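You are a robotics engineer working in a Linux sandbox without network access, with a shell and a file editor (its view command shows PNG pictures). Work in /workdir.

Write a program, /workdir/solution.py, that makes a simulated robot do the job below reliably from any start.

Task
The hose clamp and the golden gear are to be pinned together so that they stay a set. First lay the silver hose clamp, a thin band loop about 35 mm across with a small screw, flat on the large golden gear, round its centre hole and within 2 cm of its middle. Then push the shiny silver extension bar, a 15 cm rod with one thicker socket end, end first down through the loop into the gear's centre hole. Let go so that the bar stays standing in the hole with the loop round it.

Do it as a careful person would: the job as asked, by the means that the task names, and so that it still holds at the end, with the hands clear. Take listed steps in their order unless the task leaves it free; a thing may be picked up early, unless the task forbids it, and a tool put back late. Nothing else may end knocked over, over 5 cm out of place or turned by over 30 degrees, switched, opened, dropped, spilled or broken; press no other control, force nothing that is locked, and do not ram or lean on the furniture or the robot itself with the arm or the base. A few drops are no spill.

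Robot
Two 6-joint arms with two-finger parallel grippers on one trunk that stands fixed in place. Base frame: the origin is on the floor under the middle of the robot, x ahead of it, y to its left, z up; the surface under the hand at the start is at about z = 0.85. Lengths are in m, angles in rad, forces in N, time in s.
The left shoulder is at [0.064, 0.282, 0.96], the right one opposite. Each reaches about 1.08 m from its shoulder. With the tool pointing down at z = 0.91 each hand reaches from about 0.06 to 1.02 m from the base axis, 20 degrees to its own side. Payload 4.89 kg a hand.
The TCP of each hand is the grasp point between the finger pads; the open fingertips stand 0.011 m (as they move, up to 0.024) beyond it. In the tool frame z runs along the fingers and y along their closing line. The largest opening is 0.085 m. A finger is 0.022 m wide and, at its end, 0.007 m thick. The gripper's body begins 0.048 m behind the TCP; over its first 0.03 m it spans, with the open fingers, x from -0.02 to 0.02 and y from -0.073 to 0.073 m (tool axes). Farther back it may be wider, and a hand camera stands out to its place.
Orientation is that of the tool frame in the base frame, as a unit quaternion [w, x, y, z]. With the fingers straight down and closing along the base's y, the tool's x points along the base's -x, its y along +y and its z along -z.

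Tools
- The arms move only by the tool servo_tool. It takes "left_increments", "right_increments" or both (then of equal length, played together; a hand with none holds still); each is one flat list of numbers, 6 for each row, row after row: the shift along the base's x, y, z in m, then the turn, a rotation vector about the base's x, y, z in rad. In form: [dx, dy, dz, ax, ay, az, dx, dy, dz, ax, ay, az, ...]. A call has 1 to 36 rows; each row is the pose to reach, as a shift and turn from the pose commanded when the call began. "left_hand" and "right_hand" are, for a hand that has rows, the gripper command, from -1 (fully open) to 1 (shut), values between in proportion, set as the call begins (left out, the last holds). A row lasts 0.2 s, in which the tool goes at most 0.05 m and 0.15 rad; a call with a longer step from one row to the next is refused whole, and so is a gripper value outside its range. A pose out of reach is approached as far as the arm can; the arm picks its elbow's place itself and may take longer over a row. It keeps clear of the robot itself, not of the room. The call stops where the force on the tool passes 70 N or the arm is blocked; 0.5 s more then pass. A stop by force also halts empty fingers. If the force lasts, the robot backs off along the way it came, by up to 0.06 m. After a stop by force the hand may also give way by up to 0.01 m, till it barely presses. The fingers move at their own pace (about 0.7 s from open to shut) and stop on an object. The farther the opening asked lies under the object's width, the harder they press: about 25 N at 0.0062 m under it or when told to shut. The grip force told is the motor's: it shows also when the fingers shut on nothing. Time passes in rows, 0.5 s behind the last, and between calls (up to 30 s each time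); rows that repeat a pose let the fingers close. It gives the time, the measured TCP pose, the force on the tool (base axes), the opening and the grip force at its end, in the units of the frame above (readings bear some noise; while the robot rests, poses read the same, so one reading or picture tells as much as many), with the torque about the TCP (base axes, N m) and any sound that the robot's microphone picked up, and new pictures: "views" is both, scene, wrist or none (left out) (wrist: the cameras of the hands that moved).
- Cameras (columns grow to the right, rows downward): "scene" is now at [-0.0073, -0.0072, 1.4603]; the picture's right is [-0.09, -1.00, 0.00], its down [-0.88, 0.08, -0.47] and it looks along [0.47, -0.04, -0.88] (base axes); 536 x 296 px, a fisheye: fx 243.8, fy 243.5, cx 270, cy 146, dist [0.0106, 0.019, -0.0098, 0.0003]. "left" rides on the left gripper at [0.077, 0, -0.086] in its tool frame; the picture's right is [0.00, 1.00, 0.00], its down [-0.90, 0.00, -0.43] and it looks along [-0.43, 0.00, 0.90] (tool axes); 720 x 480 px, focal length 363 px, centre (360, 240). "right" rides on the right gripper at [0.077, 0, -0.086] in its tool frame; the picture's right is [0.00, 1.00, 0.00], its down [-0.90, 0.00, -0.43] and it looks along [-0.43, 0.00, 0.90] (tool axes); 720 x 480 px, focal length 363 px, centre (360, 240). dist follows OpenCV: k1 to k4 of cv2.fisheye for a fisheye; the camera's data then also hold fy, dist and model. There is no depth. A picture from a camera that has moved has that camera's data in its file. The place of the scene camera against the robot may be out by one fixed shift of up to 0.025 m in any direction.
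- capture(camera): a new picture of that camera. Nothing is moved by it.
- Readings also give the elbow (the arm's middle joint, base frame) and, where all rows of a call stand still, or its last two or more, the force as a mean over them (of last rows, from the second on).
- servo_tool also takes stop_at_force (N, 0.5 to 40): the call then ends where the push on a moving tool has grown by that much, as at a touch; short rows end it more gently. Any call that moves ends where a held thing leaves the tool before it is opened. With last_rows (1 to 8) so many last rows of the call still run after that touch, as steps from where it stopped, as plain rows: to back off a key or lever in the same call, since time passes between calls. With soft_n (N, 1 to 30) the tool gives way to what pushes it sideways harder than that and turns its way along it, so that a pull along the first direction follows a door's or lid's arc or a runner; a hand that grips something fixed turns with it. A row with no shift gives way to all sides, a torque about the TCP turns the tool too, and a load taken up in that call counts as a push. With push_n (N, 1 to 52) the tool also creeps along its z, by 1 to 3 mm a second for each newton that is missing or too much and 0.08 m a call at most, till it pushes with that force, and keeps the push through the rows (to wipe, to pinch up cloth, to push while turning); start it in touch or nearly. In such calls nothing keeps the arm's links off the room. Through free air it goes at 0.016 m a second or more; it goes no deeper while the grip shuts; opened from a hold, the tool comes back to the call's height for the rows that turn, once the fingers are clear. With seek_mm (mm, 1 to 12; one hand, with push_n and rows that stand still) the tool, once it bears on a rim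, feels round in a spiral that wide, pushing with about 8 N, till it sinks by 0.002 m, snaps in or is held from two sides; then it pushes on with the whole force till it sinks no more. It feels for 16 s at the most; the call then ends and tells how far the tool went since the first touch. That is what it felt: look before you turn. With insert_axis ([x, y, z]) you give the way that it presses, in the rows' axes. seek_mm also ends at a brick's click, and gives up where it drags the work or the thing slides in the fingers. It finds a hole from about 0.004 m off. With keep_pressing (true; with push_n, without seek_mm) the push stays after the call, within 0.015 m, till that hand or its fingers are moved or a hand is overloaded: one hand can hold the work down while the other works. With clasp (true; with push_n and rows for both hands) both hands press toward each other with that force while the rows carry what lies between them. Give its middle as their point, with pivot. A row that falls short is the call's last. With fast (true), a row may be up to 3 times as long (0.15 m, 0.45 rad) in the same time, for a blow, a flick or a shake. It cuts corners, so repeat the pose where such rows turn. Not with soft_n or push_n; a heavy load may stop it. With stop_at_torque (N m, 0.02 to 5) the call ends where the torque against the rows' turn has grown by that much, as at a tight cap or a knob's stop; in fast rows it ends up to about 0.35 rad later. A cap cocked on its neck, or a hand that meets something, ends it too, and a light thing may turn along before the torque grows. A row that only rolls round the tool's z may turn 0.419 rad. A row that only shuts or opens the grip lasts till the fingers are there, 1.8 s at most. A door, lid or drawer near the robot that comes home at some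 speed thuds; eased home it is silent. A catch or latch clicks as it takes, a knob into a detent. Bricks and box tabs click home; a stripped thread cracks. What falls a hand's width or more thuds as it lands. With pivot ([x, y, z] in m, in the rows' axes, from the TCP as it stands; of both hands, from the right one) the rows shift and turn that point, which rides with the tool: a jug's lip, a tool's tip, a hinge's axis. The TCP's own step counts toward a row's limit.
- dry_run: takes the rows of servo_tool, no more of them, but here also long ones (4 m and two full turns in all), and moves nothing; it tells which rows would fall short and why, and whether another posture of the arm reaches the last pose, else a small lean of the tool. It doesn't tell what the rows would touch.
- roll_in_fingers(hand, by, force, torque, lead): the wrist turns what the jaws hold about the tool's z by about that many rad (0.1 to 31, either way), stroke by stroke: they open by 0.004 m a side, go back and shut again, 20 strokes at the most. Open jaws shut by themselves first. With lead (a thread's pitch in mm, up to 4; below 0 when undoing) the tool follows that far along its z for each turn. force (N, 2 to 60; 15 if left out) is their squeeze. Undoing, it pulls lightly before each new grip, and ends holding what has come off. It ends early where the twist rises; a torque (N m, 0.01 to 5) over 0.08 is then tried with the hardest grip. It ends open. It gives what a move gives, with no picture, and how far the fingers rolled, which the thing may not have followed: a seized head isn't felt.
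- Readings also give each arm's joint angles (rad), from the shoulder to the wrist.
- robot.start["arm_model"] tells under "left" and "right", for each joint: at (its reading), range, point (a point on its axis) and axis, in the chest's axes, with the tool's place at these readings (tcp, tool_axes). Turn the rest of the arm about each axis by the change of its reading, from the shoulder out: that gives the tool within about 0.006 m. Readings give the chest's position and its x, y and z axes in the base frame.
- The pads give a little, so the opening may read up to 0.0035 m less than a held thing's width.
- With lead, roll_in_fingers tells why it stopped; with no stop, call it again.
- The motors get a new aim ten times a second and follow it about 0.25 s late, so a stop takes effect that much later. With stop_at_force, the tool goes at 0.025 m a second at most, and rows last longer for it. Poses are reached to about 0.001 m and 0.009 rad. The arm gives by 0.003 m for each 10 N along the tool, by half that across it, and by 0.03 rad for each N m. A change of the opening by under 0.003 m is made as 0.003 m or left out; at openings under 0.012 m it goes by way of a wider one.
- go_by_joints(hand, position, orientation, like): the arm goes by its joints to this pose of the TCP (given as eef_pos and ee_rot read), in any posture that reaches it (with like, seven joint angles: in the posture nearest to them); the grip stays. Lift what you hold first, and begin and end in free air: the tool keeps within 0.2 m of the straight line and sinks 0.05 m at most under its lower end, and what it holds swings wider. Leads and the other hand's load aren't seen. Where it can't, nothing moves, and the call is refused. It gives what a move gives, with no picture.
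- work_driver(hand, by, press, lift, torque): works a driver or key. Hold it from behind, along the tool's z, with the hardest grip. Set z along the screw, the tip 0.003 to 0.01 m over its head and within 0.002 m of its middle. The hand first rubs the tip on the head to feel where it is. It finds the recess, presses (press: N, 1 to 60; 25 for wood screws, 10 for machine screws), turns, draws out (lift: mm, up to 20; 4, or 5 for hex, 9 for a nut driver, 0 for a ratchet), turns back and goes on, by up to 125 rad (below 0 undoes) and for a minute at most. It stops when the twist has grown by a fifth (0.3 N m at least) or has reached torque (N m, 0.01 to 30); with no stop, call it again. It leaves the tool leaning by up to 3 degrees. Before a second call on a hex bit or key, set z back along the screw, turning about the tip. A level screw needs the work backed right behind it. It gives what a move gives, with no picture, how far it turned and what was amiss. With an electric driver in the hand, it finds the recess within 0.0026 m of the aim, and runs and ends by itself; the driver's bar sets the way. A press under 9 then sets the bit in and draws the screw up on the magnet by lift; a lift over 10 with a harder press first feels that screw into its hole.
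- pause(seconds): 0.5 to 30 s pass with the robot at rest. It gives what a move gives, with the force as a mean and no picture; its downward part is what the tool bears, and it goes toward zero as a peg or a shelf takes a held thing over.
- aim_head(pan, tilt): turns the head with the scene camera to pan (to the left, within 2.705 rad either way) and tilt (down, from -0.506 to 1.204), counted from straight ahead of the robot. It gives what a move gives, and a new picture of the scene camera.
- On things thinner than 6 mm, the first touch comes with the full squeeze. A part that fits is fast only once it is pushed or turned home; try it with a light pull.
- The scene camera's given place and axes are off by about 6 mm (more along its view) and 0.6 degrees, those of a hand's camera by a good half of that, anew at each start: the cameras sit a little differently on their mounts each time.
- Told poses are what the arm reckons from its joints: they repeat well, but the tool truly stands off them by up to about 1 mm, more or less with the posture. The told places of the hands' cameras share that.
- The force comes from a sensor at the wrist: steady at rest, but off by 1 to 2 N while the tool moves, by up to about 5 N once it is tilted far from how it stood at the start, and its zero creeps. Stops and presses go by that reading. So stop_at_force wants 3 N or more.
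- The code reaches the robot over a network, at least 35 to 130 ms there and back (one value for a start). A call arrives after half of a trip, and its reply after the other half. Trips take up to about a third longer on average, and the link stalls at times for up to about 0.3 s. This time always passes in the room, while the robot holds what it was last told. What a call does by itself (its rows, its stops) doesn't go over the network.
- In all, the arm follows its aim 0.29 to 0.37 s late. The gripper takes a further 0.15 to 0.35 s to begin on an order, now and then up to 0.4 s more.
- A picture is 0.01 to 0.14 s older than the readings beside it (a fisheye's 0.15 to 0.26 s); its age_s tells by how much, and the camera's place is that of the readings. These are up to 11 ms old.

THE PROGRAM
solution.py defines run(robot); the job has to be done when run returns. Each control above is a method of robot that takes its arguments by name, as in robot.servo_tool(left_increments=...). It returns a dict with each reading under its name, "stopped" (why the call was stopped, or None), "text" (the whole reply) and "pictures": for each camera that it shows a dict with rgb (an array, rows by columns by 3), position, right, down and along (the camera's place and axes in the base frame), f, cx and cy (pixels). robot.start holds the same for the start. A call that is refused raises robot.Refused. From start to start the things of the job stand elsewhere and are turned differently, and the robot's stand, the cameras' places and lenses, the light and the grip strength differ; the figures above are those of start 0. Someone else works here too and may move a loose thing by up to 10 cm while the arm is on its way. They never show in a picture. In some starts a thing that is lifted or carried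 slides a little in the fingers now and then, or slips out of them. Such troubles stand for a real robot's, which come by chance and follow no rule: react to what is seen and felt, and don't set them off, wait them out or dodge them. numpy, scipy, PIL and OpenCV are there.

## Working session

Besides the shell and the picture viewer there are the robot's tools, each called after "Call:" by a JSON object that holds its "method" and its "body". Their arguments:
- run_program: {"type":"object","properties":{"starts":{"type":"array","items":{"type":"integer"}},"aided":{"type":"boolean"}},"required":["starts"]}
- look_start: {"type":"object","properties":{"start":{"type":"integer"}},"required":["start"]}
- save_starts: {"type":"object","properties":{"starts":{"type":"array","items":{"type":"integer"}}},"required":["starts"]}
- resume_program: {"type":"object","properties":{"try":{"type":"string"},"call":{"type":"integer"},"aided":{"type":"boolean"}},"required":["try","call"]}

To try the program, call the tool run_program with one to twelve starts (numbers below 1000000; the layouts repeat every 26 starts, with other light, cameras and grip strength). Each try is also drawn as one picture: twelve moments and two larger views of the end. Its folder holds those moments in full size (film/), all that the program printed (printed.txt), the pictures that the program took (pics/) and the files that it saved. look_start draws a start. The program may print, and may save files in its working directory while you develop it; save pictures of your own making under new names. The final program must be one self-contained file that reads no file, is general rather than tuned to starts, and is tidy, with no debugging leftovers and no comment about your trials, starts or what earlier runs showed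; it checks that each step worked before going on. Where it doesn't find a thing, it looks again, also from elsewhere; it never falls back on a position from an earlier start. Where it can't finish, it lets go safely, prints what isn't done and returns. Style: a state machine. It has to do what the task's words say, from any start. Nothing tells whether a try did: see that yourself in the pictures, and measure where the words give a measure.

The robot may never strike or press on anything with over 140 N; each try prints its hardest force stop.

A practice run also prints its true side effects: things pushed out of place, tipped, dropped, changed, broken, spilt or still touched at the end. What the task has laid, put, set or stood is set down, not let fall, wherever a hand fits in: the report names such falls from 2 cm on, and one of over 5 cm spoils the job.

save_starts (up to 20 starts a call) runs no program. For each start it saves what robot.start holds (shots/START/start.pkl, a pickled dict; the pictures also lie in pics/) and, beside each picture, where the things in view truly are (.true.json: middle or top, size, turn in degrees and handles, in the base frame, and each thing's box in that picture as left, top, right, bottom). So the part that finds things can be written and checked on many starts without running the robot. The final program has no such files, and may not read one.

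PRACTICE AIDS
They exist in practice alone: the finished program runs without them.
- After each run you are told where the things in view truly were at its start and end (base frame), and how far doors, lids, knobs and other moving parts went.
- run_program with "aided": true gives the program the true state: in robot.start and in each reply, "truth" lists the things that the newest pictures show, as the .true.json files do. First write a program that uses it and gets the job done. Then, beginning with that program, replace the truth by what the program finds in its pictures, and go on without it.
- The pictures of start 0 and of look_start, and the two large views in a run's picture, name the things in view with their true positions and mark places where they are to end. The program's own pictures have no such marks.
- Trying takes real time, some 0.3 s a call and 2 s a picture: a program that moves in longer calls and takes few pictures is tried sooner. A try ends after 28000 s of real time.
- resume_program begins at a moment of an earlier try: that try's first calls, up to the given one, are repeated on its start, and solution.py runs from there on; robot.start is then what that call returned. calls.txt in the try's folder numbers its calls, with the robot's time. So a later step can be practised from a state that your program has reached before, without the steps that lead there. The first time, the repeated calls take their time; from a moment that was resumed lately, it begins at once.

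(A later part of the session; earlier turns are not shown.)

```bash
cd /workdir && ls && wc -l src/*.py && cat runs/010_start0/trace.txt | head -300
```

```text
build.sh
dev
pics
runs
shots
solution.py
src
start0
summ.py
  103 src/a_head.py
  128 src/b_view.py
   78 src/c_gear.py
   55 src/d_clamp.py
  116 src/e_bar.py
  194 src/f_arm.py
  363 src/g_job.py
 1037 total
      spot_gear [(0.94 [0.546 0.071 0.869] 0) (0.40 [0.528 0.083 0.869] 0) (0.40 [0.528 0.062 0.869] 0)]
      spot_gear [(0.94 [0.546 0.068 0.869] 0) (0.42 [0.564 0.083 0.869] 0) (0.38 [0.555 0.05  0.869] 0)]
      spot_clamp [(0.03 [0.828  0.614  0.8541] 0) (0.02 [0.656  0.072  0.8541] 0) (0.02 [0.634  0.62   0.8541] 0)]
      spot_clamp [(0.28 [ 0.568  -0.07    0.8541] 0) (0.01 [ 0.916  -0.622   0.8541] 0) (0.01 [ 0.85   -0.55    0.8541] 0)]
      spot_bar [(0.42 [0.653  0.01   0.8556] 90) (0.07 [0.8336 0.0589 0.8556] 141) (0.07 [0.8305 0.5441 0.8556] 39)]
      spot_bar [(0.53 [0.6516 0.0182 0.8556] 93) (0.13 [ 0.8486 -0.4509  0.8556] 141) (0.01 [0.6631 0.1016 0.8556] 72)]
== find_gear t=0 cpu=4
   r 11 [ 0.42 -0.5   1.12] 0.00 0.00 err [-0.5  0.6  0. ] open 0.0853 F [0.8, 0.3, -0.1]   
   l 7 [0.588  0.0702 1.0906] 0.00 -0.20 err [ 0.  -0.8 -0.4] open 0.0853 F [-0.4, 0.1, 0.2]   
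   pic 0 left [('clamp', [0.568, -0.075, 0.854], -85.0, 0), ('gear', [0.545, 0.067, 0.86], 151.0, 0), ('bar', [0.656, 0.009, 0.859], -89.0, 0)]
      spot_gear [(0.93 [0.54  0.065 0.869] 0) (0.42 [0.558 0.077 0.869] 0) (0.40 [0.555 0.05  0.869] 0)]
   l 7 [0.5704 0.0412 0.9742] -0.64 -0.10 err [0.  0.2 0.1] open 0.0853 F [0.1, 0.6, 0.9]   
   pic 1 left [('clamp', [0.568, -0.075, 0.854], -85.0, 0), ('gear', [0.545, 0.067, 0.86], 151.0, 0), ('bar', [0.656, 0.009, 0.859], -89.0, 0)]
      spot_gear [(0.94 [0.54  0.068 0.869] 0) (0.43 [0.561 0.065 0.869] 0) (0.40 [0.561 0.086 0.869] 0)]
      fit_gear (0.57 [0.5439 0.0688 0.8694] 16)
== inspect_gear t=11 cpu=4
   l 2 [0.5769 0.0435 0.9544] -0.63 -0.10 err [-0.5  0.3 -0.2] open 0.0853 F [-0.5, 0.4, 0.5]   
   pic 2 left [('clamp', [0.568, -0.075, 0.854], -85.0, 0), ('gear', [0.545, 0.067, 0.86], 151.0, 0), ('bar', [0.656, 0.009, 0.859], -89.0, 0)]
      spot_gear [(0.93 [0.54  0.068 0.869] 0) (0.45 [0.567 0.068 0.869] 0) (0.39 [0.555 0.05  0.869] 0)]
      fit_gear (0.55 [0.5439 0.0683 0.869 ] 16)
== calibrate t=12 cpu=4
   l 2 [0.5745 0.0447 0.9742] -0.63 -0.10 err [-0.5  0.5 -0.1] open 0.0853 F [-0.8, 0.4, -0.6]   
   pic 3 left [('clamp', [0.568, -0.075, 0.854], -85.0, 0), ('gear', [0.545, 0.067, 0.86], 151.0, 0), ('bar', [0.656, 0.009, 0.859], -89.0, 0)]
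      spot_gear [(0.94 [0.546 0.068 0.869] 0) (0.44 [0.567 0.068 0.869] 0) (0.38 [0.555 0.05  0.869] 0)]
      fit_gear (0.55 [0.5438 0.0684 0.8701] 16)
   l 13 [0.5694 0.087  0.9219] 0.67 -0.10 err [ 0.1 -0.  -0.1] open 0.0853 F [0.1, -0.2, 1.2]   
   pic 4 left [('clamp', [0.568, -0.075, 0.854], -85.0, 0), ('gear', [0.545, 0.067, 0.86], 151.0, 0), ('bar', [0.656, 0.009, 0.859], -89.0, 0)]
      spot_gear [(0.89 [0.54  0.065 0.869] 0) (0.42 [0.531 0.086 0.869] 0) (0.36 [0.558 0.077 0.869] 0)]
      fit_gear (0.50 [0.5437 0.0671 0.8703] 16)
   l 11 [ 0.5341 -0.0382  1.023 ] -0.33 0.10 err [ 0.1 -0.3 -0.4] open 0.0853 F [-0.9, 0.6, 0.5]   
   pic 5 left [('clamp', [0.568, -0.075, 0.854], -85.0, 0), ('gear', [0.545, 0.067, 0.86], 151.0, 0), ('bar', [0.656, 0.009, 0.859], -89.0, 0)]
      spot_gear [(0.89 [0.546 0.065 0.869] 0) (0.43 [0.558 0.083 0.869] 0) (0.41 [0.525 0.068 0.869] 0)]
      fit_gear (0.50 [0.5443 0.0688 0.8685] 16)
   l 16 [0.5685 0.0095 0.9341] -1.93 0.00 err [-0.5 -0.1 -0.1] open 0.0853 F [-0.1, 0.4, 0.7]   
   pic 6 left [('clamp', [0.568, -0.075, 0.854], -85.0, 0), ('gear', [0.545, 0.067, 0.86], 151.0, 0), ('bar', [0.656, 0.009, 0.859], -89.0, 0)]
      spot_gear [(0.95 [0.549 0.068 0.869] 0) (0.45 [0.564 0.083 0.869] 0) (0.45 [0.558 0.05  0.869] 0)]
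      fit_gear (0.52 [0.5456 0.0695 0.8709] 16)
   l 14 [0.5048 0.0954 0.956 ] -0.63 0.50 err [-0.3  0.2 -0.3] open 0.0853 F [-0.1, 0.9, 1.2]   
   pic 7 left [('clamp', [0.568, -0.075, 0.854], -85.0, 0), ('gear', [0.545, 0.067, 0.86], 151.0, 0), ('bar', [0.656, 0.009, 0.859], -89.0, 0)]
      spot_gear [(0.98 [0.54  0.068 0.869] 0) (0.42 [0.561 0.065 0.869] 0) (0.40 [0.558 0.086 0.869] 0)]
      fit_gear (0.44 [0.5428 0.0693 0.8703] 16)
   calibrated left [-1.7 -0.2  1.2 -1.   2.2 -1.3]
   l 2 [0.5048 0.0954 0.96  ] -0.63 0.50 err [-0.2  0.3 -0.3] open 0.0853 F [-0.2, 1.2, 1.6]   
   l 13 [0.42 0.5  1.12] 0.00 0.00 err [-0.5 -0.2  0.2] open 0.0853 F [-0.5, 0.7, -0.2]   
   r 17 [0.5701 0.0953 1.0335] 0.79 -0.10 err [-0.6 -0.1  0.3] open 0.0853 F [0.7, -0.1, -0.3]   
   r 3 [0.5701 0.0953 0.9735] 0.79 -0.10 err [0.2 0.  0.1] open 0.0853 F [1.2, 0.5, 0.2]   
   pic 8 right [('clamp', [0.568, -0.075, 0.854], -85.0, 0), ('gear', [0.545, 0.067, 0.86], 151.0, 0), ('bar', [0.656, 0.009, 0.859], -89.0, 0)]
      spot_gear [(0.87 [0.543 0.065 0.869] 0) (0.42 [0.57  0.065 0.869] 0) (0.39 [0.558 0.047 0.869] 0)]
      fit_gear (0.52 [0.5461 0.0655 0.8752] 16)
   r 13 [0.5285 0.0946 0.9212] 2.09 -0.10 err [-0.1  0.3 -0.1] open 0.0853 F [1.0, 0.8, 0.1]   
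   pic 9 right [('clamp', [0.568, -0.075, 0.854], -85.0, 0), ('gear', [0.545, 0.067, 0.86], 151.0, 0), ('bar', [0.656, 0.009, 0.859], -89.0, 0)]
      spot_gear [(0.94 [0.546 0.065 0.869] 0) (0.44 [0.57  0.068 0.869] 0) (0.40 [0.561 0.05  0.869] 0)]
      fit_gear (0.51 [0.5473 0.067  0.876 ] 16)
   r 11 [0.646  0.0426 1.0222] 1.09 0.10 err [-0.4 -0.3  0.2] open 0.0853 F [0.7, 0.6, -0.3]   
   pic 10 right [('clamp', [0.568, -0.075, 0.854], -85.0, 0), ('gear', [0.545, 0.067, 0.86], 151.0, 0), ('bar', [0.656, 0.009, 0.859], -89.0, 0)]
      spot_gear [(0.87 [0.546 0.065 0.869] 0) (0.40 [0.561 0.083 0.869] 0) (0.38 [0.525 0.053 0.869] 0)]
      fit_gear (0.37 [0.5458 0.0631 0.8773] 16)
   r 16 [0.6055 0.0854 0.9333] -0.51 0.00 err [0.4 0.1 0.5] open 0.0853 F [1.3, 0.5, 0.4]   
   pic 11 right [('clamp', [0.568, -0.075, 0.854], -85.0, 0), ('gear', [0.545, 0.067, 0.86], 151.0, 0), ('bar', [0.656, 0.009, 0.859], -89.0, 0)]
      spot_gear [(0.90 [0.543 0.068 0.869] 0) (0.44 [0.567 0.062 0.869] 0) (0.42 [0.525 0.05  0.869] 0)]
      fit_gear (0.45 [0.544  0.0662 0.8756] 16)
   r 14 [0.5098 0.0344 0.9549] 0.79 0.50 err [-0.1  0.5 -0.1] open 0.0853 F [0.4, -0.9, 0.5]   
   pic 12 right [('clamp', [0.568, -0.075, 0.854], -85.0, 0), ('gear', [0.545, 0.067, 0.86], 151.0, 0), ('bar', [0.656, 0.009, 0.859], -89.0, 0)]
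      spot_gear [(0.93 [0.546 0.065 0.869] 0) (0.44 [0.561 0.05  0.869] 0) (0.40 [0.534 0.086 0.869] 0)]
      fit_gear (0.44 [0.5424 0.0622 0.8746] 16)
   calibrated right [-1.1  1.8  6.9  2.  -2.7  4.3]
== inspect_gear t=55 cpu=8
   r 2 [0.5098 0.0344 0.96  ] 0.79 0.50 err [-0.1  0.5 -0.2] open 0.0853 F [0.3, -0.7, -0.2]   
   r 16 [ 0.42 -0.5   1.12] 0.00 0.00 err [0.  0.1 0.2] open 0.0853 F [1.1, 1.2, -0.1]   
   l 14 [0.5769 0.043  1.0144] -0.63 -0.10 err [-0.6 -0.6  0.2] open 0.0853 F [-0.5, 0.9, 0.2]   
   l 3 [0.5769 0.043  0.9544] -0.63 -0.10 err [-0.4 -0.4 -0. ] open 0.0853 F [-1.1, 0.4, 0.5]   
   pic 13 left [('clamp', [0.568, -0.075, 0.854], -85.0, 0), ('gear', [0.545, 0.067, 0.86], 151.0, 0), ('bar', [0.656, 0.009, 0.859], -89.0, 0)]
      spot_gear [(0.93 [0.54  0.068 0.869] 0) (0.43 [0.555 0.053 0.869] 0) (0.40 [0.564 0.08  0.869] 0)]
      fit_gear (0.56 [0.5449 0.0681 0.8687] 16)
      fit_gear (0.56 [0.5449 0.0681 0.8686] 16)
      fit_clamp_on_gear (0.16 [0.5372 0.0557 0.871 ] 55)
== find_clamp t=66 cpu=9
   l 2 [0.5769 0.043  0.96  ] -0.63 -0.10 err [-0.5 -0.3 -0.2] open 0.0853 F [-0.4, -0.2, -0.1]   
   l 14 [0.42 0.5  1.12] 0.00 0.00 err [-0.3  0.   0. ] open 0.0853 F [-0.5, 0.6, 0.4]   
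   r 13 [ 0.6092 -0.0693  1.0901] 0.00 -0.20 err [-0.3  0.5 -0.2] open 0.0853 F [1.3, 0.6, -0.1]   
   pic 14 right [('clamp', [0.568, -0.075, 0.854], -85.0, 0), ('gear', [0.545, 0.067, 0.86], 151.0, 0), ('bar', [0.656, 0.009, 0.859], -89.0, 0)]
      spot_clamp [(0.27 [ 0.568  -0.072   0.8541] 0) (0.01 [ 0.556  -0.156   0.8541] 0) (0.01 [ 0.816  -0.44    0.8541] 0)]
   r 7 [ 0.6012 -0.0488  0.9388] 0.60 -0.10 err [ 0.1 -0.  -0.3] open 0.0853 F [0.9, 0.3, -0.6]   
   pic 15 right [('clamp', [0.568, -0.075, 0.854], -85.0, 0), ('gear', [0.545, 0.067, 0.86], 151.0, 0), ('bar', [0.656, 0.009, 0.859], -89.0, 0)]
      fit_clamp_on_bench (0.75 [ 0.569  -0.0721  0.85  ] -75)
== take_clamp t=77 cpu=9
   reaches right True [[0.5449 0.0681 0.907 ] 1.833 0.000]
   r 13 [ 0.569  -0.0721  0.961 ] 1.83 0.00 err [-0.4 -0.1 -0.3] open 0.0505 F [1.2, 0.7, -0.3]   
   r 2 [ 0.569  -0.0721  0.921 ] 1.83 0.00 err [-0.2  0.   0.3] open 0.05 F [0.7, 0.5, 0.4]   
   pic 16 right [('clamp', [0.568, -0.075, 0.854], -85.0, 0), ('gear', [0.545, 0.067, 0.86], 151.0, 0), ('bar', [0.656, 0.009, 0.859], -89.0, 0)]
      fit_clamp_on_bench (0.64 [ 0.5683 -0.0704  0.85  ] -70)
   r 2 [ 0.5683 -0.0704  0.887 ] 1.83 0.00 err [-0.4  0.5  0.5] open 0.0505 F [0.4, 0.1, -0.4]   
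   r 13 [ 0.5683 -0.0704  0.863 ] 1.83 0.00 err [0.2 0.4 7.6] open 0.0505 F [0.6, 0.6, 0.4] 3.0 NOT stopped in row 11 (right hand): the force on the tool changed by as mu 
   r 2 [ 0.5683 -0.0704  0.8726] 1.83 0.00 err [0.  0.2 0. ] open 0.0505 F [0.2, 0.4, -0.1]   
   r 5 [ 0.5683 -0.0704  0.8726] 1.83 0.00 err [0.  0.3 0.2] open 0.0352 F [1.0, 1.0, 0.9]   
   r 3 [ 0.5683 -0.0704  0.907 ] 1.83 0.00 err [0.3 0.3 0.3] open 0.0352 F [0.6, 0.3, -0.7]   
   r 7 [0.5449 0.0681 0.907 ] 1.83 0.00 err [-0.2  0.1  0. ] open 0.0352 F [0.9, 0.0, -0.1]   
== lay_clamp t=92 cpu=9
   r 10 [0.5449 0.0681 0.8876] 1.83 0.00 err [-0.3  0.1  6.3] open 0.0352 F [0.8, 0.1, 0.9] 3.0 NOT stopped in row 9 (right hand): the force on the tool changed by as muc 
   pic 17 right [('clamp', [0.546, 0.063, 0.875], -85.0, 0), ('gear', [0.545, 0.067, 0.86], 151.0, 0), ('bar', [0.656, 0.009, 0.859], -89.0, 0)]
      fit_gear (0.29 [0.5461 0.0666 0.8694] 16)
   r 5 [0.5449 0.0681 0.8939] 1.83 0.00 err [-0.3  0.1  0. ] open 0.0515 F [0.9, 0.1, 0.3]   
   r 3 [0.5449 0.0681 0.9439] 1.83 0.00 err [0.  0.1 0.4] open 0.0515 F [1.2, 0.5, -0.4]   
== inspect_gear t=98 cpu=9
   r 2 [0.5449 0.0681 0.96  ] 1.83 0.00 err [-0.2  0.1 -0.1] open 0.0515 F [0.9, -0.4, -0.8]   
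   r 18 [ 0.42 -0.5   1.12] 0.00 0.00 err [0.1 0.8 0.2] open 0.0853 F [0.9, 0.5, 0.0]   
   l 14 [0.5779 0.0428 1.0144] -0.63 -0.10 err [-0.8 -0.9 -0.5] open 0.0853 F [0.0, 0.2, 0.3]   
   l 3 [0.5779 0.0428 0.9544] -0.63 -0.10 err [-0.3 -0.5 -0. ] open 0.0853 F [-0.1, 0.6, 1.2]   
   pic 18 left [('clamp', [0.545, 0.063, 0.875], -85.0, 0), ('gear', [0.545, 0.067, 0.86], 151.0, 0), ('bar', [0.656, 0.009, 0.859], -89.0, 0)]
      spot_gear [(0.85 [0.546 0.065 0.869] 0) (0.37 [0.567 0.068 0.869] 0) (0.36 [0.558 0.047 0.869] 0)]
      fit_gear (0.56 [0.5449 0.068  0.8685] 16)
      fit_gear (0.56 [0.5449 0.068  0.8684] 16)
      fit_clamp_on_gear (0.86 [0.5452 0.0673 0.871 ] -75)
== find_bar t=109 cpu=10
   l 7 [0.6936 0.0174 1.0906] 0.00 -0.20 err [-0.3 -0.2 -0.1] open 0.0853 F [-0.8, 0.1, -0.2]   
   pic 19 left [('clamp', [0.545, 0.063, 0.875], -85.0, 0), ('gear', [0.545, 0.067, 0.86], 151.0, 0), ('bar', [0.656, 0.009, 0.859], -89.0, 0)]
      spot_bar [(0.55 [0.6615 0.01   0.8556] 90) (0.07 [ 0.6657 -0.0555  0.8556] 108) (0.04 [0.6618 0.0925 0.8556] 75)]
   l 5 [0.7001 0.0089 0.9608] 0.00 -0.10 err [-0.6 -0.  -0.5] open 0.0853 F [0.2, 0.9, 0.5]   
   pic 20 left [('clamp', [0.545, 0.063, 0.875], -85.0, 0), ('gear', [0.545, 0.067, 0.86], 151.0, 0), ('bar', [0.656, 0.009, 0.859], -89.0, 0)]
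      fit_lying_bar (0.51 [0.6553 0.0133 0.8556] 93)
      fit_lying_bar (0.73 [0.6558 0.0073 0.8556] 271)
      socket_evidence -3.666
      socket_evidence 3.774
      socket_evidence 3.774
   reaches left True [[0.6557 0.0128 0.9256] -1.553 -0.610]
   reaches left True [[0.4859 0.1197 0.959 ] -0.720 0.986]
== take_bar t=114 cpu=11
   l 16 [0.6557 0.0128 0.9456] -1.55 -0.61 err [-0.1 -0.5  0.5] open 0.0328 F [-0.3, 0.6, -0.6]   
   pic 21 left [('clamp', [0.545, 0.063, 0.875], -85.0, 0), ('gear', [0.545, 0.067, 0.86], 151.0, 0), ('bar', [0.656, 0.009, 0.859], -89.0, 0)]
      fit_lying_bar (0.68 [0.6564 0.0105 0.8556] 272)
   l 3 [0.6557 0.0128 0.8916] -1.55 -0.61 err [-0.3 -0.7  1.2] open 0.0333 F [-1.1, 0.3, 3.2]   
   l 13 [0.6557 0.0128 0.8676] -1.55 -0.61 err [-0.2 -0.8 25.3] open 0.0333 F [-0.5, 0.0, 1.8] 3.0 NOT stopped in row 3 (left hand): the force on the tool changed by as much 
>>> take_bar: the fingertips did not meet the surface where it should be
== recover t=121 cpu=11
   l 3 [0.6557 0.0128 0.96  ] -1.55 -0.61 err [-0.2 -0.4 -0.7] open 0.0328 F [-0.6, 1.0, -0.1]   
   l 17 [0.42 0.5  1.12] 0.00 0.00 err [-0.3 -0.4 -0.6] open 0.0853 F [0.3, 0.5, 0.6]   
== inspect_gear t=127 cpu=11
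   l 14 [0.5779 0.0427 1.0144] -0.63 -0.10 err [-0.4 -0.2 -0.8] open 0.0853 F [0.0, 0.8, -0.2]   
   l 3 [0.5779 0.0427 0.9544] -0.63 -0.10 err [-0.2 -0.3 -1. ] open 0.0853 F [-1.1, 0.6, 0.3]   
   pic 22 left [('clamp', [0.545, 0.063, 0.875], -85.0, 0), ('gear', [0.545, 0.067, 0.86], 151.0, 0), ('bar', [0.638, -0.044, 0.859], -92.0, 0)]
      spot_gear [(0.86 [0.546 0.065 0.869] 0) (0.38 [0.564 0.08  0.869] 0) (0.36 [0.522 0.074 0.869] 0)]
      fit_gear (0.54 [0.5448 0.0681 0.8682] 16)
      fit_gear (0.54 [0.5448 0.0681 0.8682] 16)
      fit_clamp_on_gear (0.86 [0.5451 0.0673 0.871 ] -75)
== find_bar t=132 cpu=12
   l 7 [0.6977 0.0064 1.0906] 0.00 -0.20 err [-0.4 -0.2 -0.2] open 0.0853 F [-0.6, 0.8, -0.2]   
   pic 23 left [('clamp', [0.545, 0.063, 0.875], -85.0, 0), ('gear', [0.545, 0.067, 0.86], 151.0, 0), ('bar', [0.638, -0.044, 0.859], -92.0, 0)]
      spot_bar [(0.56 [ 0.6445 -0.0456  0.8556] 87) (0.09 [ 0.6459 -0.1109  0.8556] 105) (0.07 [0.6326 0.0201 0.8556] 105)]
   l 16 [0.42 0.5  1.12] 0.00 0.00 err [-0.1 -0.3 -0.8] open 0.0853 F [-0.5, 0.0, 0.8]   
   r 15 [ 0.682  -0.0471  1.0201] -0.05 -0.10 err [-0.5  1.2 -0.3] open 0.0853 F [1.2, 0.4, -0.1]   
   r 3 [ 0.682  -0.0471  0.9601] -0.05 -0.10 err [0.3 0.7 0. ] open 0.0853 F [0.8, 0.2, 0.0]   
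   pic 24 right [('clamp', [0.545, 0.063, 0.875], -85.0, 0), ('gear', [0.545, 0.067, 0.86], 151.0, 0), ('bar', [0.638, -0.044, 0.859], -92.0, 0)]
      fit_lying_bar (0.53 [ 0.6391 -0.0383  0.8556] 90)
      fit_lying_bar (0.71 [ 0.6395 -0.0451  0.8556] 268)
      socket_evidence -3.890
      socket_evidence 4.213
      socket_evidence 4.213
   reaches right True [[ 0.6396 -0.0395  0.9256] -1.598 -0.610]
   reaches right True [[0.4949 0.0077 0.959 ] 0.880 0.986]
== take_bar t=145 cpu=13
   r 16 [ 0.6396 -0.0395  0.9456] -1.60 -0.61 err [-0.5  0.2  0.6] open 0.0333 F [0.9, -2.3, 0.9]   
   pic 25 right [('clamp', [0.545, 0.063, 0.875], -85.0, 0), ('gear', [0.545, 0.067, 0.86], 151.0, 0), ('bar', [0.638, -0.044, 0.859], -92.0, 0)]
      fit_lying_bar (0.75 [ 0.639  -0.0431  0.8556] 268)
   r 3 [ 0.6396 -0.0395  0.8916] -1.60 -0.61 err [-0.1  0.3 -0.2] open 0.0333 F [1.6, -1.7, 1.6]   
   r 13 [ 0.6396 -0.0395  0.8676] -1.60 -0.61 err [-0.   0.2  7.6] open 0.0333 F [0.2, -2.0, 1.7] 3.0 NOT stopped in row 11 (right hand): the force on the tool changed by as mu 
   r 2 [ 0.6396 -0.0395  0.8772] -1.60 -0.61 err [0.1 0.3 0.1] open 0.0333 F [0.8, -1.7, 0.8]   
   r 5 [ 0.6396 -0.0395  0.8772] -1.60 -0.61 err [0.1 0.3 0.2] open 0.0112 F [0.5, -2.0, 0.7]   
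   r 3 [ 0.6396 -0.0395  0.9172] -1.60 -0.61 err [ 0.1  0.5 -0.2] open 0.0112 F [1.4, -2.3, -0.1]   
   pic 26 right [('clamp', [0.545, 0.063, 0.875], -85.0, 0), ('gear', [0.545, 0.067, 0.86], 151.0, 0), ('bar', [0.639, -0.044, 0.899], -92.0, 3)]
      fit_bar_in_air [0.764 [0.6424 0.0308 0.8985] [-0.0293 -0.9993 -0.025 ]]
== bring_bar t=158 cpu=14
   r 24 [ 0.6286 -0.0474  0.9553] 0.61 0.81 err [-0.6  0.4  0.1] open 0.0112 F [0.6, -2.0, -0.9]   
   r 4 [ 0.6272 -0.0483  0.96  ] 0.88 0.99 err [-0.6  0.   0.6] open 0.0112 F [0.6, -3.3, -0.8]   
   r 7 [0.5325 0.052  0.9664] 0.88 0.99 err [0.1 0.4 0.4] open 0.0112 F [1.1, -2.8, 0.0]   
   reaches left True [[0.4649 0.1327 0.9997] -0.690 0.900]
   l 12 [0.4649 0.1327 1.0597] -0.69 0.90 err [-0.7 -0.6 -1. ] open 0.0853 F [-1.8, 2.1, 2.4]   
   l 3 [0.4649 0.1327 0.9997] -0.69 0.90 err [-0.6 -0.5 -0.8] open 0.0853 F [-1.3, 1.4, 3.4]   
== align_bar t=172 cpu=14
   pic 28 right [('clamp', [0.545, 0.063, 0.875], -85.0, 0), ('gear', [0.545, 0.067, 0.86], 151.0, 0), ('bar', [0.544, 0.066, 0.971], -112.0, 91)]
      fit_gear (0.41 [0.5447 0.0661 0.8697] 16)
   pic 29 left [('clamp', [0.545, 0.063, 0.875], -85.0, 0), ('gear', [0.545, 0.067, 0.86], 151.0, 0), ('bar', [0.544, 0.066, 0.971], -112.0, 91)]
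      fit_gear (0.31 [0.5435 0.069  0.8697] 16)
      fit_clamp_on_gear (0.74 [0.5446 0.0671 0.871 ] -55)
      fit_bar_in_air [0.933 [0.5446 0.0691 0.8967] [ 0.0121 -0.0036  0.9999]]
   r 2 [0.5325 0.0512 0.961 ] 0.88 0.99 err [-0.1  0.2  0.3] open 0.0112 F [0.2, -2.8, 0.3]   
   pic 31 right [('clamp', [0.545, 0.063, 0.875], -85.0, 0), ('gear', [0.545, 0.067, 0.86], 151.0, 0), ('bar', [0.544, 0.065, 0.966], -111.0, 91)]
      fit_gear (0.36 [0.5448 0.0662 0.8697] 16)
   pic 32 left [('clamp', [0.545, 0.063, 0.875], -85.0, 0), ('gear', [0.545, 0.067, 0.86], 151.0, 0), ('bar', [0.544, 0.065, 0.966], -112.0, 91)]
      fit_gear (0.27 [0.5443 0.0684 0.8692] 16)
      fit_clamp_on_gear (0.67 [0.5446 0.0679 0.871 ] -25)
      fit_bar_in_air [0.916 [0.5446 0.0683 0.8914] [ 0.0109 -0.0051  0.9999]]
   r 2 [0.5324 0.0511 0.9608] 0.88 0.99 err [0.  0.4 0.6] open 0.0112 F [0.1, -3.0, 0.4]   
== insert_bar t=177 cpu=16
   r 26 [0.5324 0.0511 0.9098] 0.88 0.99 err [ 0.   0.9 10.1] open 0.0112 F [0.8, -2.5, 1.3] 5.0 NOT stopped in row 24 (right hand): the force on the tool changed by as mu 
   pic 34 left [('clamp', [0.545, 0.063, 0.875], -85.0, 0), ('gear', [0.545, 0.067, 0.86], 151.0, 0), ('bar', [0.544, 0.066, 0.925], -117.0, 92)]
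      fit_gear (0.26 [0.5436 0.0689 0.8696] 16)
   r 5 [0.5324 0.0511 0.9199] 0.88 0.99 err [-0.1  0.9  0. ] open 0.0405 F [0.6, -2.7, 1.0]   
   r 3 [0.4942 0.0049 0.9599] 0.88 0.99 err [ 0.   0.9 -0.2] open 0.0405 F [0.8, -3.0, 1.3]   
== check_bar t=187 cpu=16
   pic 35 left [('clamp', [0.545, 0.063, 0.875], -85.0, 0), ('gear', [0.545, 0.067, 0.86], 151.0, 0), ('bar', [0.544, 0.066, 0.925], -129.0, 92)]
      fit_gear (0.28 [0.5436 0.0689 0.8697] 16)
   pic 36 right [('clamp', [0.545, 0.063, 0.875], -85.0, 0), ('gear', [0.545, 0.067, 0.86], 151.0, 0), ('bar', [0.544, 0.066, 0.925], -129.0, 92)]
      fit_gear (0.23 [0.5446 0.066  0.8694] 16)
      fit_bar_in_air [0.793 [0.5451 0.0687 0.85  ] [-0.0012 -0.0014  1.    ]]
== finish t=187 cpu=17
   l 12 [0.42 0.5  1.12] 0.00 0.00 err [-0.6 -0.7 -0.6] open 0.0853 F [-0.7, -0.3, 0.5]   
   r 2 [0.4942 0.0049 0.96  ] 0.88 0.99 err [ 0.   0.7 -0.2] open 0.0405 F [0.7, -3.1, 1.0]   
   r 15 [ 0.42 -0.5   1.12] 0.00 0.00 err [-0.7  0.7  0.2] open 0.0853 F [0.8, 0.7, 0.0]   
>>> Done: the bar stands in the gear's hole with the clamp round it.
```

```bash
cd /workdir && cat src/a_head.py src/b_view.py src/c_gear.py
```

```text
"""Pins the hose clamp to the golden gear with the extension bar.

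The clamp is laid round the gear's centre hole. The bar is then taken with a leaning hand, turned
upright and lowered, socket end first, into the hole while both hand cameras watch it.
"""
import itertools
from collections import Counter, namedtuple
from contextlib import suppress
from functools import cached_property

import cv2
import numpy as np
from scipy.spatial.transform import Rotation

UP = np.array([0.0, 0.0, 1.0])
BENCH = 0.85
WORK_AREA = np.array([(0.36, 0.92), (-0.64, 0.64)])

HUB_TOP = BENCH + 0.021
TEETH_TOP = BENCH + 0.019
GEAR_RADIUS = 0.047
CLAMP_HEIGHT = 0.0082
CLAMP_RADIUS = 0.0172
BAR_LENGTH = 0.150
SOCKET_RADIUS = 0.0089
SHAFT_RADIUS = 0.0056
GRIP_DISTANCE = 0.065


# ---------------------------------------------------------------- geometry

def unit(vector):
    return vector / np.linalg.norm(vector, axis=-1, keepdims=True)


def turn(rotation_vector):
    return Rotation.from_rotvec(rotation_vector).as_matrix()


def turn_between(start, end):
    return Rotation.from_matrix(end @ start.T).as_rotvec()


def heading(angle):
    return np.stack([np.cos(angle), np.sin(angle), np.zeros_like(angle)], axis=-1)


def bearing(vector):
    return float(np.arctan2(vector[1], vector[0]))


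def nearest_angle(angle, reference, period=2 * np.pi):
    return angle - period * round((angle - reference) / period)


def at_height(point, height):
    return np.array([point[0], point[1], height])


def apart(first, second):
    """The level distance between two points."""
    return float(np.hypot(*(first[:2] - second[:2])))


def grid(*axes):
    return np.stack(np.meshgrid(*axes, indexing="ij"), axis=-1).reshape(-1, len(axes)).astype(float)


def span(half, step):
    count = int(round(half / step))
    return np.arange(-count, count + 1) * step


def circle(count):
    """Outward and tangent directions at even steps round a level circle."""
    angles = np.arange(count) * 2 * np.pi / count
    return heading(angles), heading(angles + np.pi / 2)


def rate_all(score, rows):
    return np.concatenate([score(part) for part in np.array_split(rows, len(rows) // 2000 + 1)])


def climb(score, guesses, steps, starts=4, halvings=4):
    """Maximises score, which rates rows of parameters, from the best few of the guesses."""
    steps = np.array(steps, dtype=float)
    rated = rate_all(score, guesses)
    stencil = grid(*[(0, -1, 1) if step else (0,) for step in steps])
    results = []
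    for _ in range(starts):
        best = guesses[np.argmax(rated)]
        rated[(np.abs(guesses - best) <= 2.5 * steps + 1e-9).all(axis=1)] = -np.inf
        for level in range(halvings + 1):
            for _ in range(8):
                trials = best + stencil * steps / 2 ** level
                values = score(trials)
                winner = np.argmax(values)
                best, value = trials[winner], values[winner]
                if winner == 0:
                    break
        results.append((float(value), best))
    return max(results, key=lambda result: result[0])



# ---------------------------------------------------------------- pictures

Sighting = namedtuple("Sighting", "score place angle")


def blur(image, sigma):
    return cv2.GaussianBlur(image, (0, 0), sigma)


class View:
    """A hand camera's picture, with the camera's place and maps of the edges in it."""

    ZOOM = 2

    def __init__(self, picture):
        self.rgb = np.asarray(picture["rgb"], dtype=np.float32)
        self.position = np.array(picture["position"], dtype=float)
        self.axes = np.array([picture["right"], picture["down"], picture["along"]], dtype=float)
        self.focal = picture["f"]
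        self.centre = np.array([picture["cx"], picture["cy"]], dtype=float)

    def project(self, points):
        local = (points - self.position) @ self.axes.T
        return self.centre + self.focal * local[..., :2] / np.maximum(local[..., 2:], 1e-3)

    def shows(self, points):
        pixels = self.project(points)
        return ((pixels > 2) & (pixels < np.array(self.rgb.shape[1::-1]) - 2)).all(axis=-1)

    def sample(self, image, pixels):
        places = (pixels * (image.shape[0] / self.rgb.shape[0]) - 0.5).astype(np.float32)
        return cv2.remap(image, places, None, cv2.INTER_LINEAR)

    def at(self, image, points):
        return self.sample(image, self.project(points))

    def sight_axes(self, point):
        """Rows: the directions across the line of sight to the point, and the one along it."""
        along = unit(point - self.position)
        across = unit(np.cross(self.axes[1], along))
        return np.array([across, np.cross(along, across), along])

    @cached_property
    def white(self):
        """The colour of the bench top, which is the brightest wide surface in sight."""
        pixels = self.rgb[::4, ::4].reshape(-1, 3)
        brightness = pixels.sum(axis=1)
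        return np.median(pixels[brightness >= np.percentile(brightness, 75)], axis=0)

    @cached_property
    def levels(self):
        big = cv2.resize(self.rgb / self.white, None, fx=self.ZOOM, fy=self.ZOOM, interpolation=cv2.INTER_CUBIC)
        return np.log(np.maximum(big, 0) + 0.08)

    @cached_property
    def grey(self):
        return blur(self.levels.mean(axis=2), 1.2)

    @cached_property
    def gold(self):
        return blur(self.levels[..., 0] - self.levels[..., 2], 1.6)

    @cached_property
    def flanks(self):
        """How much each place looks like the left and like the right side of an upright thing:
        a step along the row, with a quiet background beyond it."""
        smooth = cv2.GaussianBlur(self.levels[..., 2], (0, 0), sigmaX=0.8, sigmaY=4.0)
        maps = []
        for outward in (-1, 1):
            inside, *outside = (np.roll(smooth, -outward * shift, axis=1) for shift in (-2, 2, 5, 8, 11, 14))
            step = outside[0] - inside
            maps.append(np.sqrt(np.maximum(step, -0.5 * step) + 0.01) - 0.7 * np.sqrt(np.ptp(outside, axis=0) + 0.01))
        return maps

    @cached_property
    def edges(self):
        """Edge strength, scaled to the strongest edge nearby, as a vector at twice the edge's angle."""
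        field, energy = 0, 0
        for channel in (self.grey, 0.7 * self.gold):
            gx, gy = (cv2.Sobel(channel, cv2.CV_32F, *order, scale=self.ZOOM / 8) for order in ((1, 0), (0, 1)))
            field = field + np.dstack([gx * gx - gy * gy, 2 * gx * gy])
            energy = energy + gx * gx + gy * gy
        strongest = cv2.dilate(energy, cv2.getStructuringElement(cv2.MORPH_ELLIPSE, (9, 9)))
        return field / (blur(strongest, 2.0) + 0.025 ** 2)[..., None]

    @cached_property
    def soft_edges(self):
        return blur(self.edges, 2.0)

    @cached_property
    def detail(self):
        """Near 1 on metal, which is full of sharp glints; near 0 on the bench and in soft shadows."""
        energy = blur((self.grey - blur(self.grey, 2.0)) ** 2, 1.5)
        grain = np.sqrt(np.median(energy[::4, ::4][self.grey[::4, ::4] > -0.5]))
        return energy / (energy + (0.008 + 2 * grain) ** 2)

    @cached_property
    def not_bench(self):
        return np.maximum(self.detail, np.clip((-self.grey - 0.6) / 0.4, 0, 1))

    def along_lines(self, field, points, tangents):
        """How well a field agrees with each of these short pieces of line."""
        pixels = self.project(points)
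        step = self.project(points + 2e-4 * tangents) - pixels
        dx, dy = step[..., 0], step[..., 1]
        found = self.sample(field, pixels)
        return (found[..., 0] * (dy * dy - dx * dx) - found[..., 1] * 2 * dx * dy) / (dx * dx + dy * dy + 1e-12)


def cells_in_sight(view, step, height):
    """Points of a level grid over the work area that the view shows."""
    cells = grid(*(np.arange(*limits, step) for limits in WORK_AREA), [height])
    return cells[view.shows(cells)]


def best_apart(sightings, count, spacing=0.02):
    """The best sightings, leaving out those that lie by a better one."""
    chosen = []
    for sighting in sorted(sightings, key=lambda sighting: -sighting.score):
        if len(chosen) < count and all(apart(sighting.place, other.place) > spacing for other in chosen):
            chosen.append(sighting)
    return chosen


def peaks(scores, places, angle=0.0):
    return best_apart([Sighting(float(scores[k]), places[k], angle) for k in np.argsort(-scores)[:300]], 3)


# ---------------------------------------------------------------- the gear

TOOTH_RADII = (0.0436, 0.0454)
SLOT_RADII = (0.0267, 0.0326)


def gear_pattern():
    """Points and tangents along the flanks of the 48 teeth and round the 8 slots of the gear's top."""
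    points, tangents = [], []
    for out, side in zip(*circle(48)):
        for sign, (radius, half_width) in itertools.product((-1, 1), zip(TOOTH_RADII, (0.00175, 0.0011))):
            points.append(radius * out + sign * half_width * side)
            tangents.append(unit(out - sign * 0.37 * side))
    for slot in np.arange(8) * np.pi / 4:
        for radius, offset in itertools.product(SLOT_RADII, span(0.14, 0.07)):
            points.append(radius * heading(slot + offset))
            tangents.append(heading(slot + offset + np.pi / 2))
        for radius, offset in itertools.product((0.0291, 0.0303), (-0.256, 0.256)):
            points.append(radius * heading(slot + offset))
            tangents.append(heading(slot + offset))
    return np.array(points), np.array(tangents)


def gear_rings():
    """The part of the pattern that looks alike however the gear is turned."""
    out, side = circle(40)
    points = [TOOTH_RADII[0] * out, TOOTH_RADII[1] * out, SLOT_RADII[0] * out[::2], SLOT_RADII[1] * out[1::2]]
    return np.concatenate(points), np.concatenate([out, out, side[::2], side[1::2]])


GEAR_POINTS, GEAR_TANGENTS = gear_pattern()
RING_POINTS, RING_TANGENTS = gear_rings()


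def spun(vectors, angles):
    cos, sin = np.cos(angles)[:, None], np.sin(angles)[:, None]
    x, y = vectors[:, 0], vectors[:, 1]
    return np.stack([cos * x - sin * y, sin * x + cos * y, 0 * cos * x], axis=-1)


def spot_gear(view):
    """Places where a golden disc of the gear's size shows."""
    out, _ = circle(24)
    face = np.concatenate([0.022 * out, 0.037 * out])
    gold = np.clip(view.gold / 0.4, 0, 1)

    def rate(cells):
        return view.at(gold, cells[:, None] + face).mean(axis=1) - view.at(gold, cells[:, None] + 0.053 * out).mean(axis=1)

    cells = cells_in_sight(view, 0.003, TEETH_TOP)
    return peaks(rate_all(rate, cells), cells)


def fit_gear(view, guess, reach=0.005):
    """The middle of the gear's toothed face, near the guess."""
    axes = view.sight_axes(guess)

    def rate_rings(rows):
        points = (guess + rows @ axes)[:, None] + RING_POINTS
        return view.along_lines(view.soft_edges, points, RING_TANGENTS).mean(axis=1)

    def rate(rows):
        points = (guess + rows[:, :3] @ axes)[:, None] + spun(GEAR_POINTS, rows[:, 3])
        return view.along_lines(view.edges, points, spun(GEAR_TANGENTS, rows[:, 3])).mean(axis=1)

    shifts = span(reach, 0.001)
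    _, rough = climb(rate_rings, grid(shifts, shifts, span(reach, 0.003)), (0.0005, 0.0005, 0.002), 2, 1)
    near = span(0.0014, 0.0007)
    guesses = grid(near, near, span(0.004, 0.004), np.arange(36) * np.pi / 144) + np.append(rough, 0)
    value, best = climb(rate, guesses, (0.0004, 0.0004, 0.0015, 0.008), 6, 3)
    return Sighting(value / max(view.shows(guess + GEAR_POINTS).mean(), 0.5), guess + best[:3] @ axes, best[3])


def find_gear_in(view):
    """The gear, wherever it is in the picture."""
    return fit_gear(view, spot_gear(view)[0].place, 0.01)
```

```bash
cd /workdir && cat src/d_clamp.py src/e_bar.py
```

```text
# ---------------------------------------------------------------- the clamp

def spot_clamp(view):
    """Places where a loop of the clamp's size shows, with bare bench inside and round it."""
    out, side = circle(24)
    bare = np.concatenate([0.006 * out[::4], 0.031 * out[::2]])

    def rate(cells):
        band = view.along_lines(view.soft_edges, cells[:, None] + CLAMP_RADIUS * out, side)
        sectors = np.sort(band.reshape(len(cells), 8, 3).mean(axis=2), axis=1)
        return sectors[:, 1:6].mean(axis=1) - 0.4 * view.at(view.not_bench, cells[:, None] + bare).mean(axis=1)

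    cells = cells_in_sight(view, 0.002, BENCH + CLAMP_HEIGHT / 2)
    return peaks(rate_all(rate, cells), cells)


def screw_bearing(view, image, centre):
    """The direction from the loop's middle in which a patch like the screw stands out in the image."""
    out, side = circle(72)
    offsets = grid((0.0205, 0.022, 0.0235), span(0.006, 0.002))
    found = view.at(image, centre + offsets[:, :1] * out[:, None] + offsets[:, 1:] * side[:, None]).mean(axis=1)
    return bearing(out[np.argmax(found)]), float(found.max() - np.median(found))


def fit_clamp_on_bench(view, guess):
    """The middle of the loop, near the guess, and the direction of its screw."""
    out, _ = circle(48)
    middle = at_height(guess, BENCH + CLAMP_HEIGHT * 0.6)

    def rate(rows):
        centres = (middle + rows)[:, None]
        inside, band, outside = (view.at(view.detail, centres + (CLAMP_RADIUS + shift) * out) for shift in (-0.0045, 0, 0.0045))
        return (band - (inside + outside) / 2).mean(axis=1)

    value, best = climb(rate, grid(span(0.008, 0.001), span(0.008, 0.001), [0]), (0.0005, 0.0005, 0), 2, 2)
    angle, contrast = screw_bearing(view, view.detail, middle + best)
    return Sighting(min(value, contrast), at_height(middle + best, BENCH), angle)


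def fit_clamp_on_gear(view, gear):
    """Like the fit on the bench; against the gold the loop's rim and screw show as bright and grey."""
    out, _ = circle(48)
    silver = blur(view.levels[..., 2], 1.0)
    rim = at_height(gear, HUB_TOP + CLAMP_HEIGHT)

    def rate(rows):
        centres = (rim + rows)[:, None]
        inside, band, outside = (view.at(silver, centres + (CLAMP_RADIUS + shift) * out) for shift in (-0.0015, 0, 0.0015))
        return np.clip((band - np.maximum(inside, outside)) / 0.2, -0.3, 1).mean(axis=1)

    value, best = climb(rate, grid(span(0.04, 0.0006), span(0.04, 0.0006), [0]), (0.0003, 0.0003, 0), 4, 2)
    angle, _ = screw_bearing(view, np.clip(silver - view.gold, -2.5, -0.8), rim + best)
    return Sighting(value, at_height(rim + best, HUB_TOP), angle)


# ---------------------------------------------------------------- the bar

def spot_bar(view):
    """Places and headings of streaks as long and as wide as the bar."""
    cells = cells_in_sight(view, 0.02, BENCH + SHAFT_RADIUS)
    middle = (cells.min(axis=0) + cells.max(axis=0)) / 2
    half = np.linalg.norm(cells - middle, axis=1).max()
    along, across = span(half, 0.005), span(half, 0.0015)
    sightings = []
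    for angle in np.arange(60) * np.pi / 60:
        points = middle + along[:, None, None] * heading(angle) + across[:, None] * heading(angle + np.pi / 2)
        lines = cv2.blur(view.along_lines(view.soft_edges, points, heading(angle)), (3, 3))
        streak = np.minimum(np.roll(lines, 4, axis=1), np.roll(lines, -4, axis=1))
        thirds = cv2.blur(streak, (1, 9))
        body = np.minimum.reduce([np.roll(thirds, shift, axis=0) for shift in (-10, 0, 10)]) + cv2.blur(streak, (1, 29))
        beyond = cv2.blur(np.maximum(streak, 0), (1, 5))
        beside = cv2.blur(view.at(view.not_bench, points), (3, 29))
        scores = (body - np.roll(beyond, 18, axis=0) - np.roll(beyond, -18, axis=0)
                  - 0.3 * (np.roll(beside, 13, axis=1) + np.roll(beside, -13, axis=1)))
        inside = ((points[..., :2] > WORK_AREA[:, 0]) & (points[..., :2] < WORK_AREA[:, 1])).all(axis=-1)
        sightings += peaks(scores[inside], points[inside], angle)
    return best_apart(sightings, 3, 0.04)


def bar_marks():
    """Points of the bar's outline and of the ridges across it. Rows: the distance from the socket
    end, the offsets to the side and toward the viewer, and the tangent in the same three directions."""
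    profile = [(distance, SOCKET_RADIUS, 0) for distance in np.linspace(0.002, 0.020, 10)]
    profile += [(0.0235, 0.0081, -0.4), (0.0255, 0.0073, -0.4), (0.0275, 0.0064, -0.4)]
    profile += [(distance, SHAFT_RADIUS, 0) for distance in np.linspace(0.032, 0.136, 27)]
    profile += [(distance, 0.0048, 0) for distance in (0.141, 0.144, 0.147)]
    flanks = [[distance, sign * radius, 0, 1, sign * slope, 0] for distance, radius, slope in profile for sign in (-1, 1)]
    ridges = [[distance, radius * np.sin(angle), radius * np.cos(angle), 0, np.cos(angle), -np.sin(angle)]
              for distance, radius in ((0, 0.0085), (0.0297, SHAFT_RADIUS), (0.138, 0.0052), (BAR_LENGTH, 0.0045))
              for angle in span(0.9, 0.3)]
    return np.array(flanks), np.array(ridges)


BAR_FLANKS, BAR_RIDGES = bar_marks()


def bar_frames(view, tips, axes):
    sides = unit(np.cross(axes, tips - view.position))
    return np.stack([axes, sides, np.cross(axes, sides)], axis=1)


def bar_silhouette(view, tips, axes, length):
    """How well the fine detail in the picture fills these bars, up to a length, and ends at their outline."""
    ends = np.array([[end, side, 0] for end in (0, BAR_LENGTH) for side in span(0.004, 0.001)])
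    outline = np.concatenate([BAR_FLANKS[:, :3], ends])
    outward = np.concatenate([np.sign(BAR_FLANKS[:, :3]) * [0, 1, 0], np.sign(ends - BAR_LENGTH / 2) * [1, 0, 0]])
    outline, outward = outline[outline[:, 0] <= length], outward[outline[:, 0] <= length]
    frames = bar_frames(view, tips, axes)
    inside, outside = (view.at(view.detail, tips[:, None] + (outline + shift * outward) @ frames) for shift in (-0.0005, 0.003))
    return (inside - outside).mean(axis=1)


def lying_bar(places, angles):
    """Socket ends and directions of bars lying on the bench with these middles and headings."""
    return places * [1, 1, 0] + (BENCH + SOCKET_RADIUS) * UP - BAR_LENGTH / 2 * heading(angles), heading(angles) - 0.025 * UP


def fit_lying_bar(view, guess, length=BAR_LENGTH):
    """The bar's middle and its heading from the socket end, near the guess and the same way round."""
    frame = heading(guess.angle + np.array([0, np.pi / 2]))

    def rate(rows):
        return bar_silhouette(view, *lying_bar(guess.place + rows[:, :2] @ frame, guess.angle + rows[:, 2]), length)

    guesses = grid(span(0.015, 0.0015), span(0.009, 0.001), span(0.1, 0.02))
    value, best = climb(rate, guesses, (0.001, 0.0005, 0.01), 4, 2)
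    return Sighting(value, guess.place + best[:2] @ frame, guess.angle + best[2])


def socket_evidence(view, bar):
    """Positive where the socket's neck breaks the streaks along the bar at the end taken for the
    socket; negative where the bar lies the other way round."""
    distances = span(BAR_LENGTH / 2, 0.0005)
    patch = (at_height(bar.place, BENCH + 0.012) + distances[:, None, None] * heading(bar.angle)
             + span(0.005, 0.0005)[:, None] * heading(bar.angle + np.pi / 2))
    change = (np.gradient(blur(view.at(view.grey, patch), 1.5), axis=0) ** 2).mean(axis=1) + 1e-8
    neck = np.abs(distances + BAR_LENGTH / 2 - 0.028) < 0.007
    return float(np.log(change[neck].mean() / change[neck[::-1]].mean()))


def bar_outline(view, tips, axes, low, high):
    """How well the picture shows a stretch of these bars, which run along its columns."""
    flanks, ridges = (marks[(marks[:, 0] >= low) & (marks[:, 0] <= high)] for marks in (BAR_FLANKS, BAR_RIDGES))
    frames = bar_frames(view, tips, axes)
    rightward = np.sign(flanks[:, 1] * (frames[0, 1] @ view.axes[0]))
    sides = [view.at(image, tips[:, None] + flanks[rightward == sign, :3] @ frames).mean(axis=1)
             for image, sign in zip(view.flanks, (-1, 1))]
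    return sum(sides) + 0.3 * view.along_lines(view.soft_edges, tips[:, None] + ridges[:, :3] @ frames, ridges[:, 3:] @ frames).mean(axis=1)


def fit_bar_in_air(stretches, tip, axis, sideways, ranges, pivot=GRIP_DISTANCE):
    """The score, the socket end and the direction of a bar that is held or stands, near the guess.

    Each stretch is a view and the distances from the socket end between which it shows the bar. The
    ranges bound the shifts forward, sideways and along the bar, and the leans forward and sideways.
    """
    frame = np.array([np.cross(sideways, axis), sideways, axis])

    def pose(rows):
        axes = unit(axis + rows[:, 3:] @ frame[:2])
        return tip + rows[:, :3] @ frame + pivot * (axis - axes), axes

    def rate(rows):
        return np.mean([bar_outline(view, *pose(rows), low, high) for view, low, high in stretches], axis=0)

    coarse = np.array([0.001, 0.001, 0.002, 0.015, 0.015])
    value, best = climb(rate, grid(*map(span, ranges, coarse)), coarse / 2 * np.sign(ranges), 6, 2)
    tips, axes = pose(best[None])
    return value, tips[0], axes[0]
```

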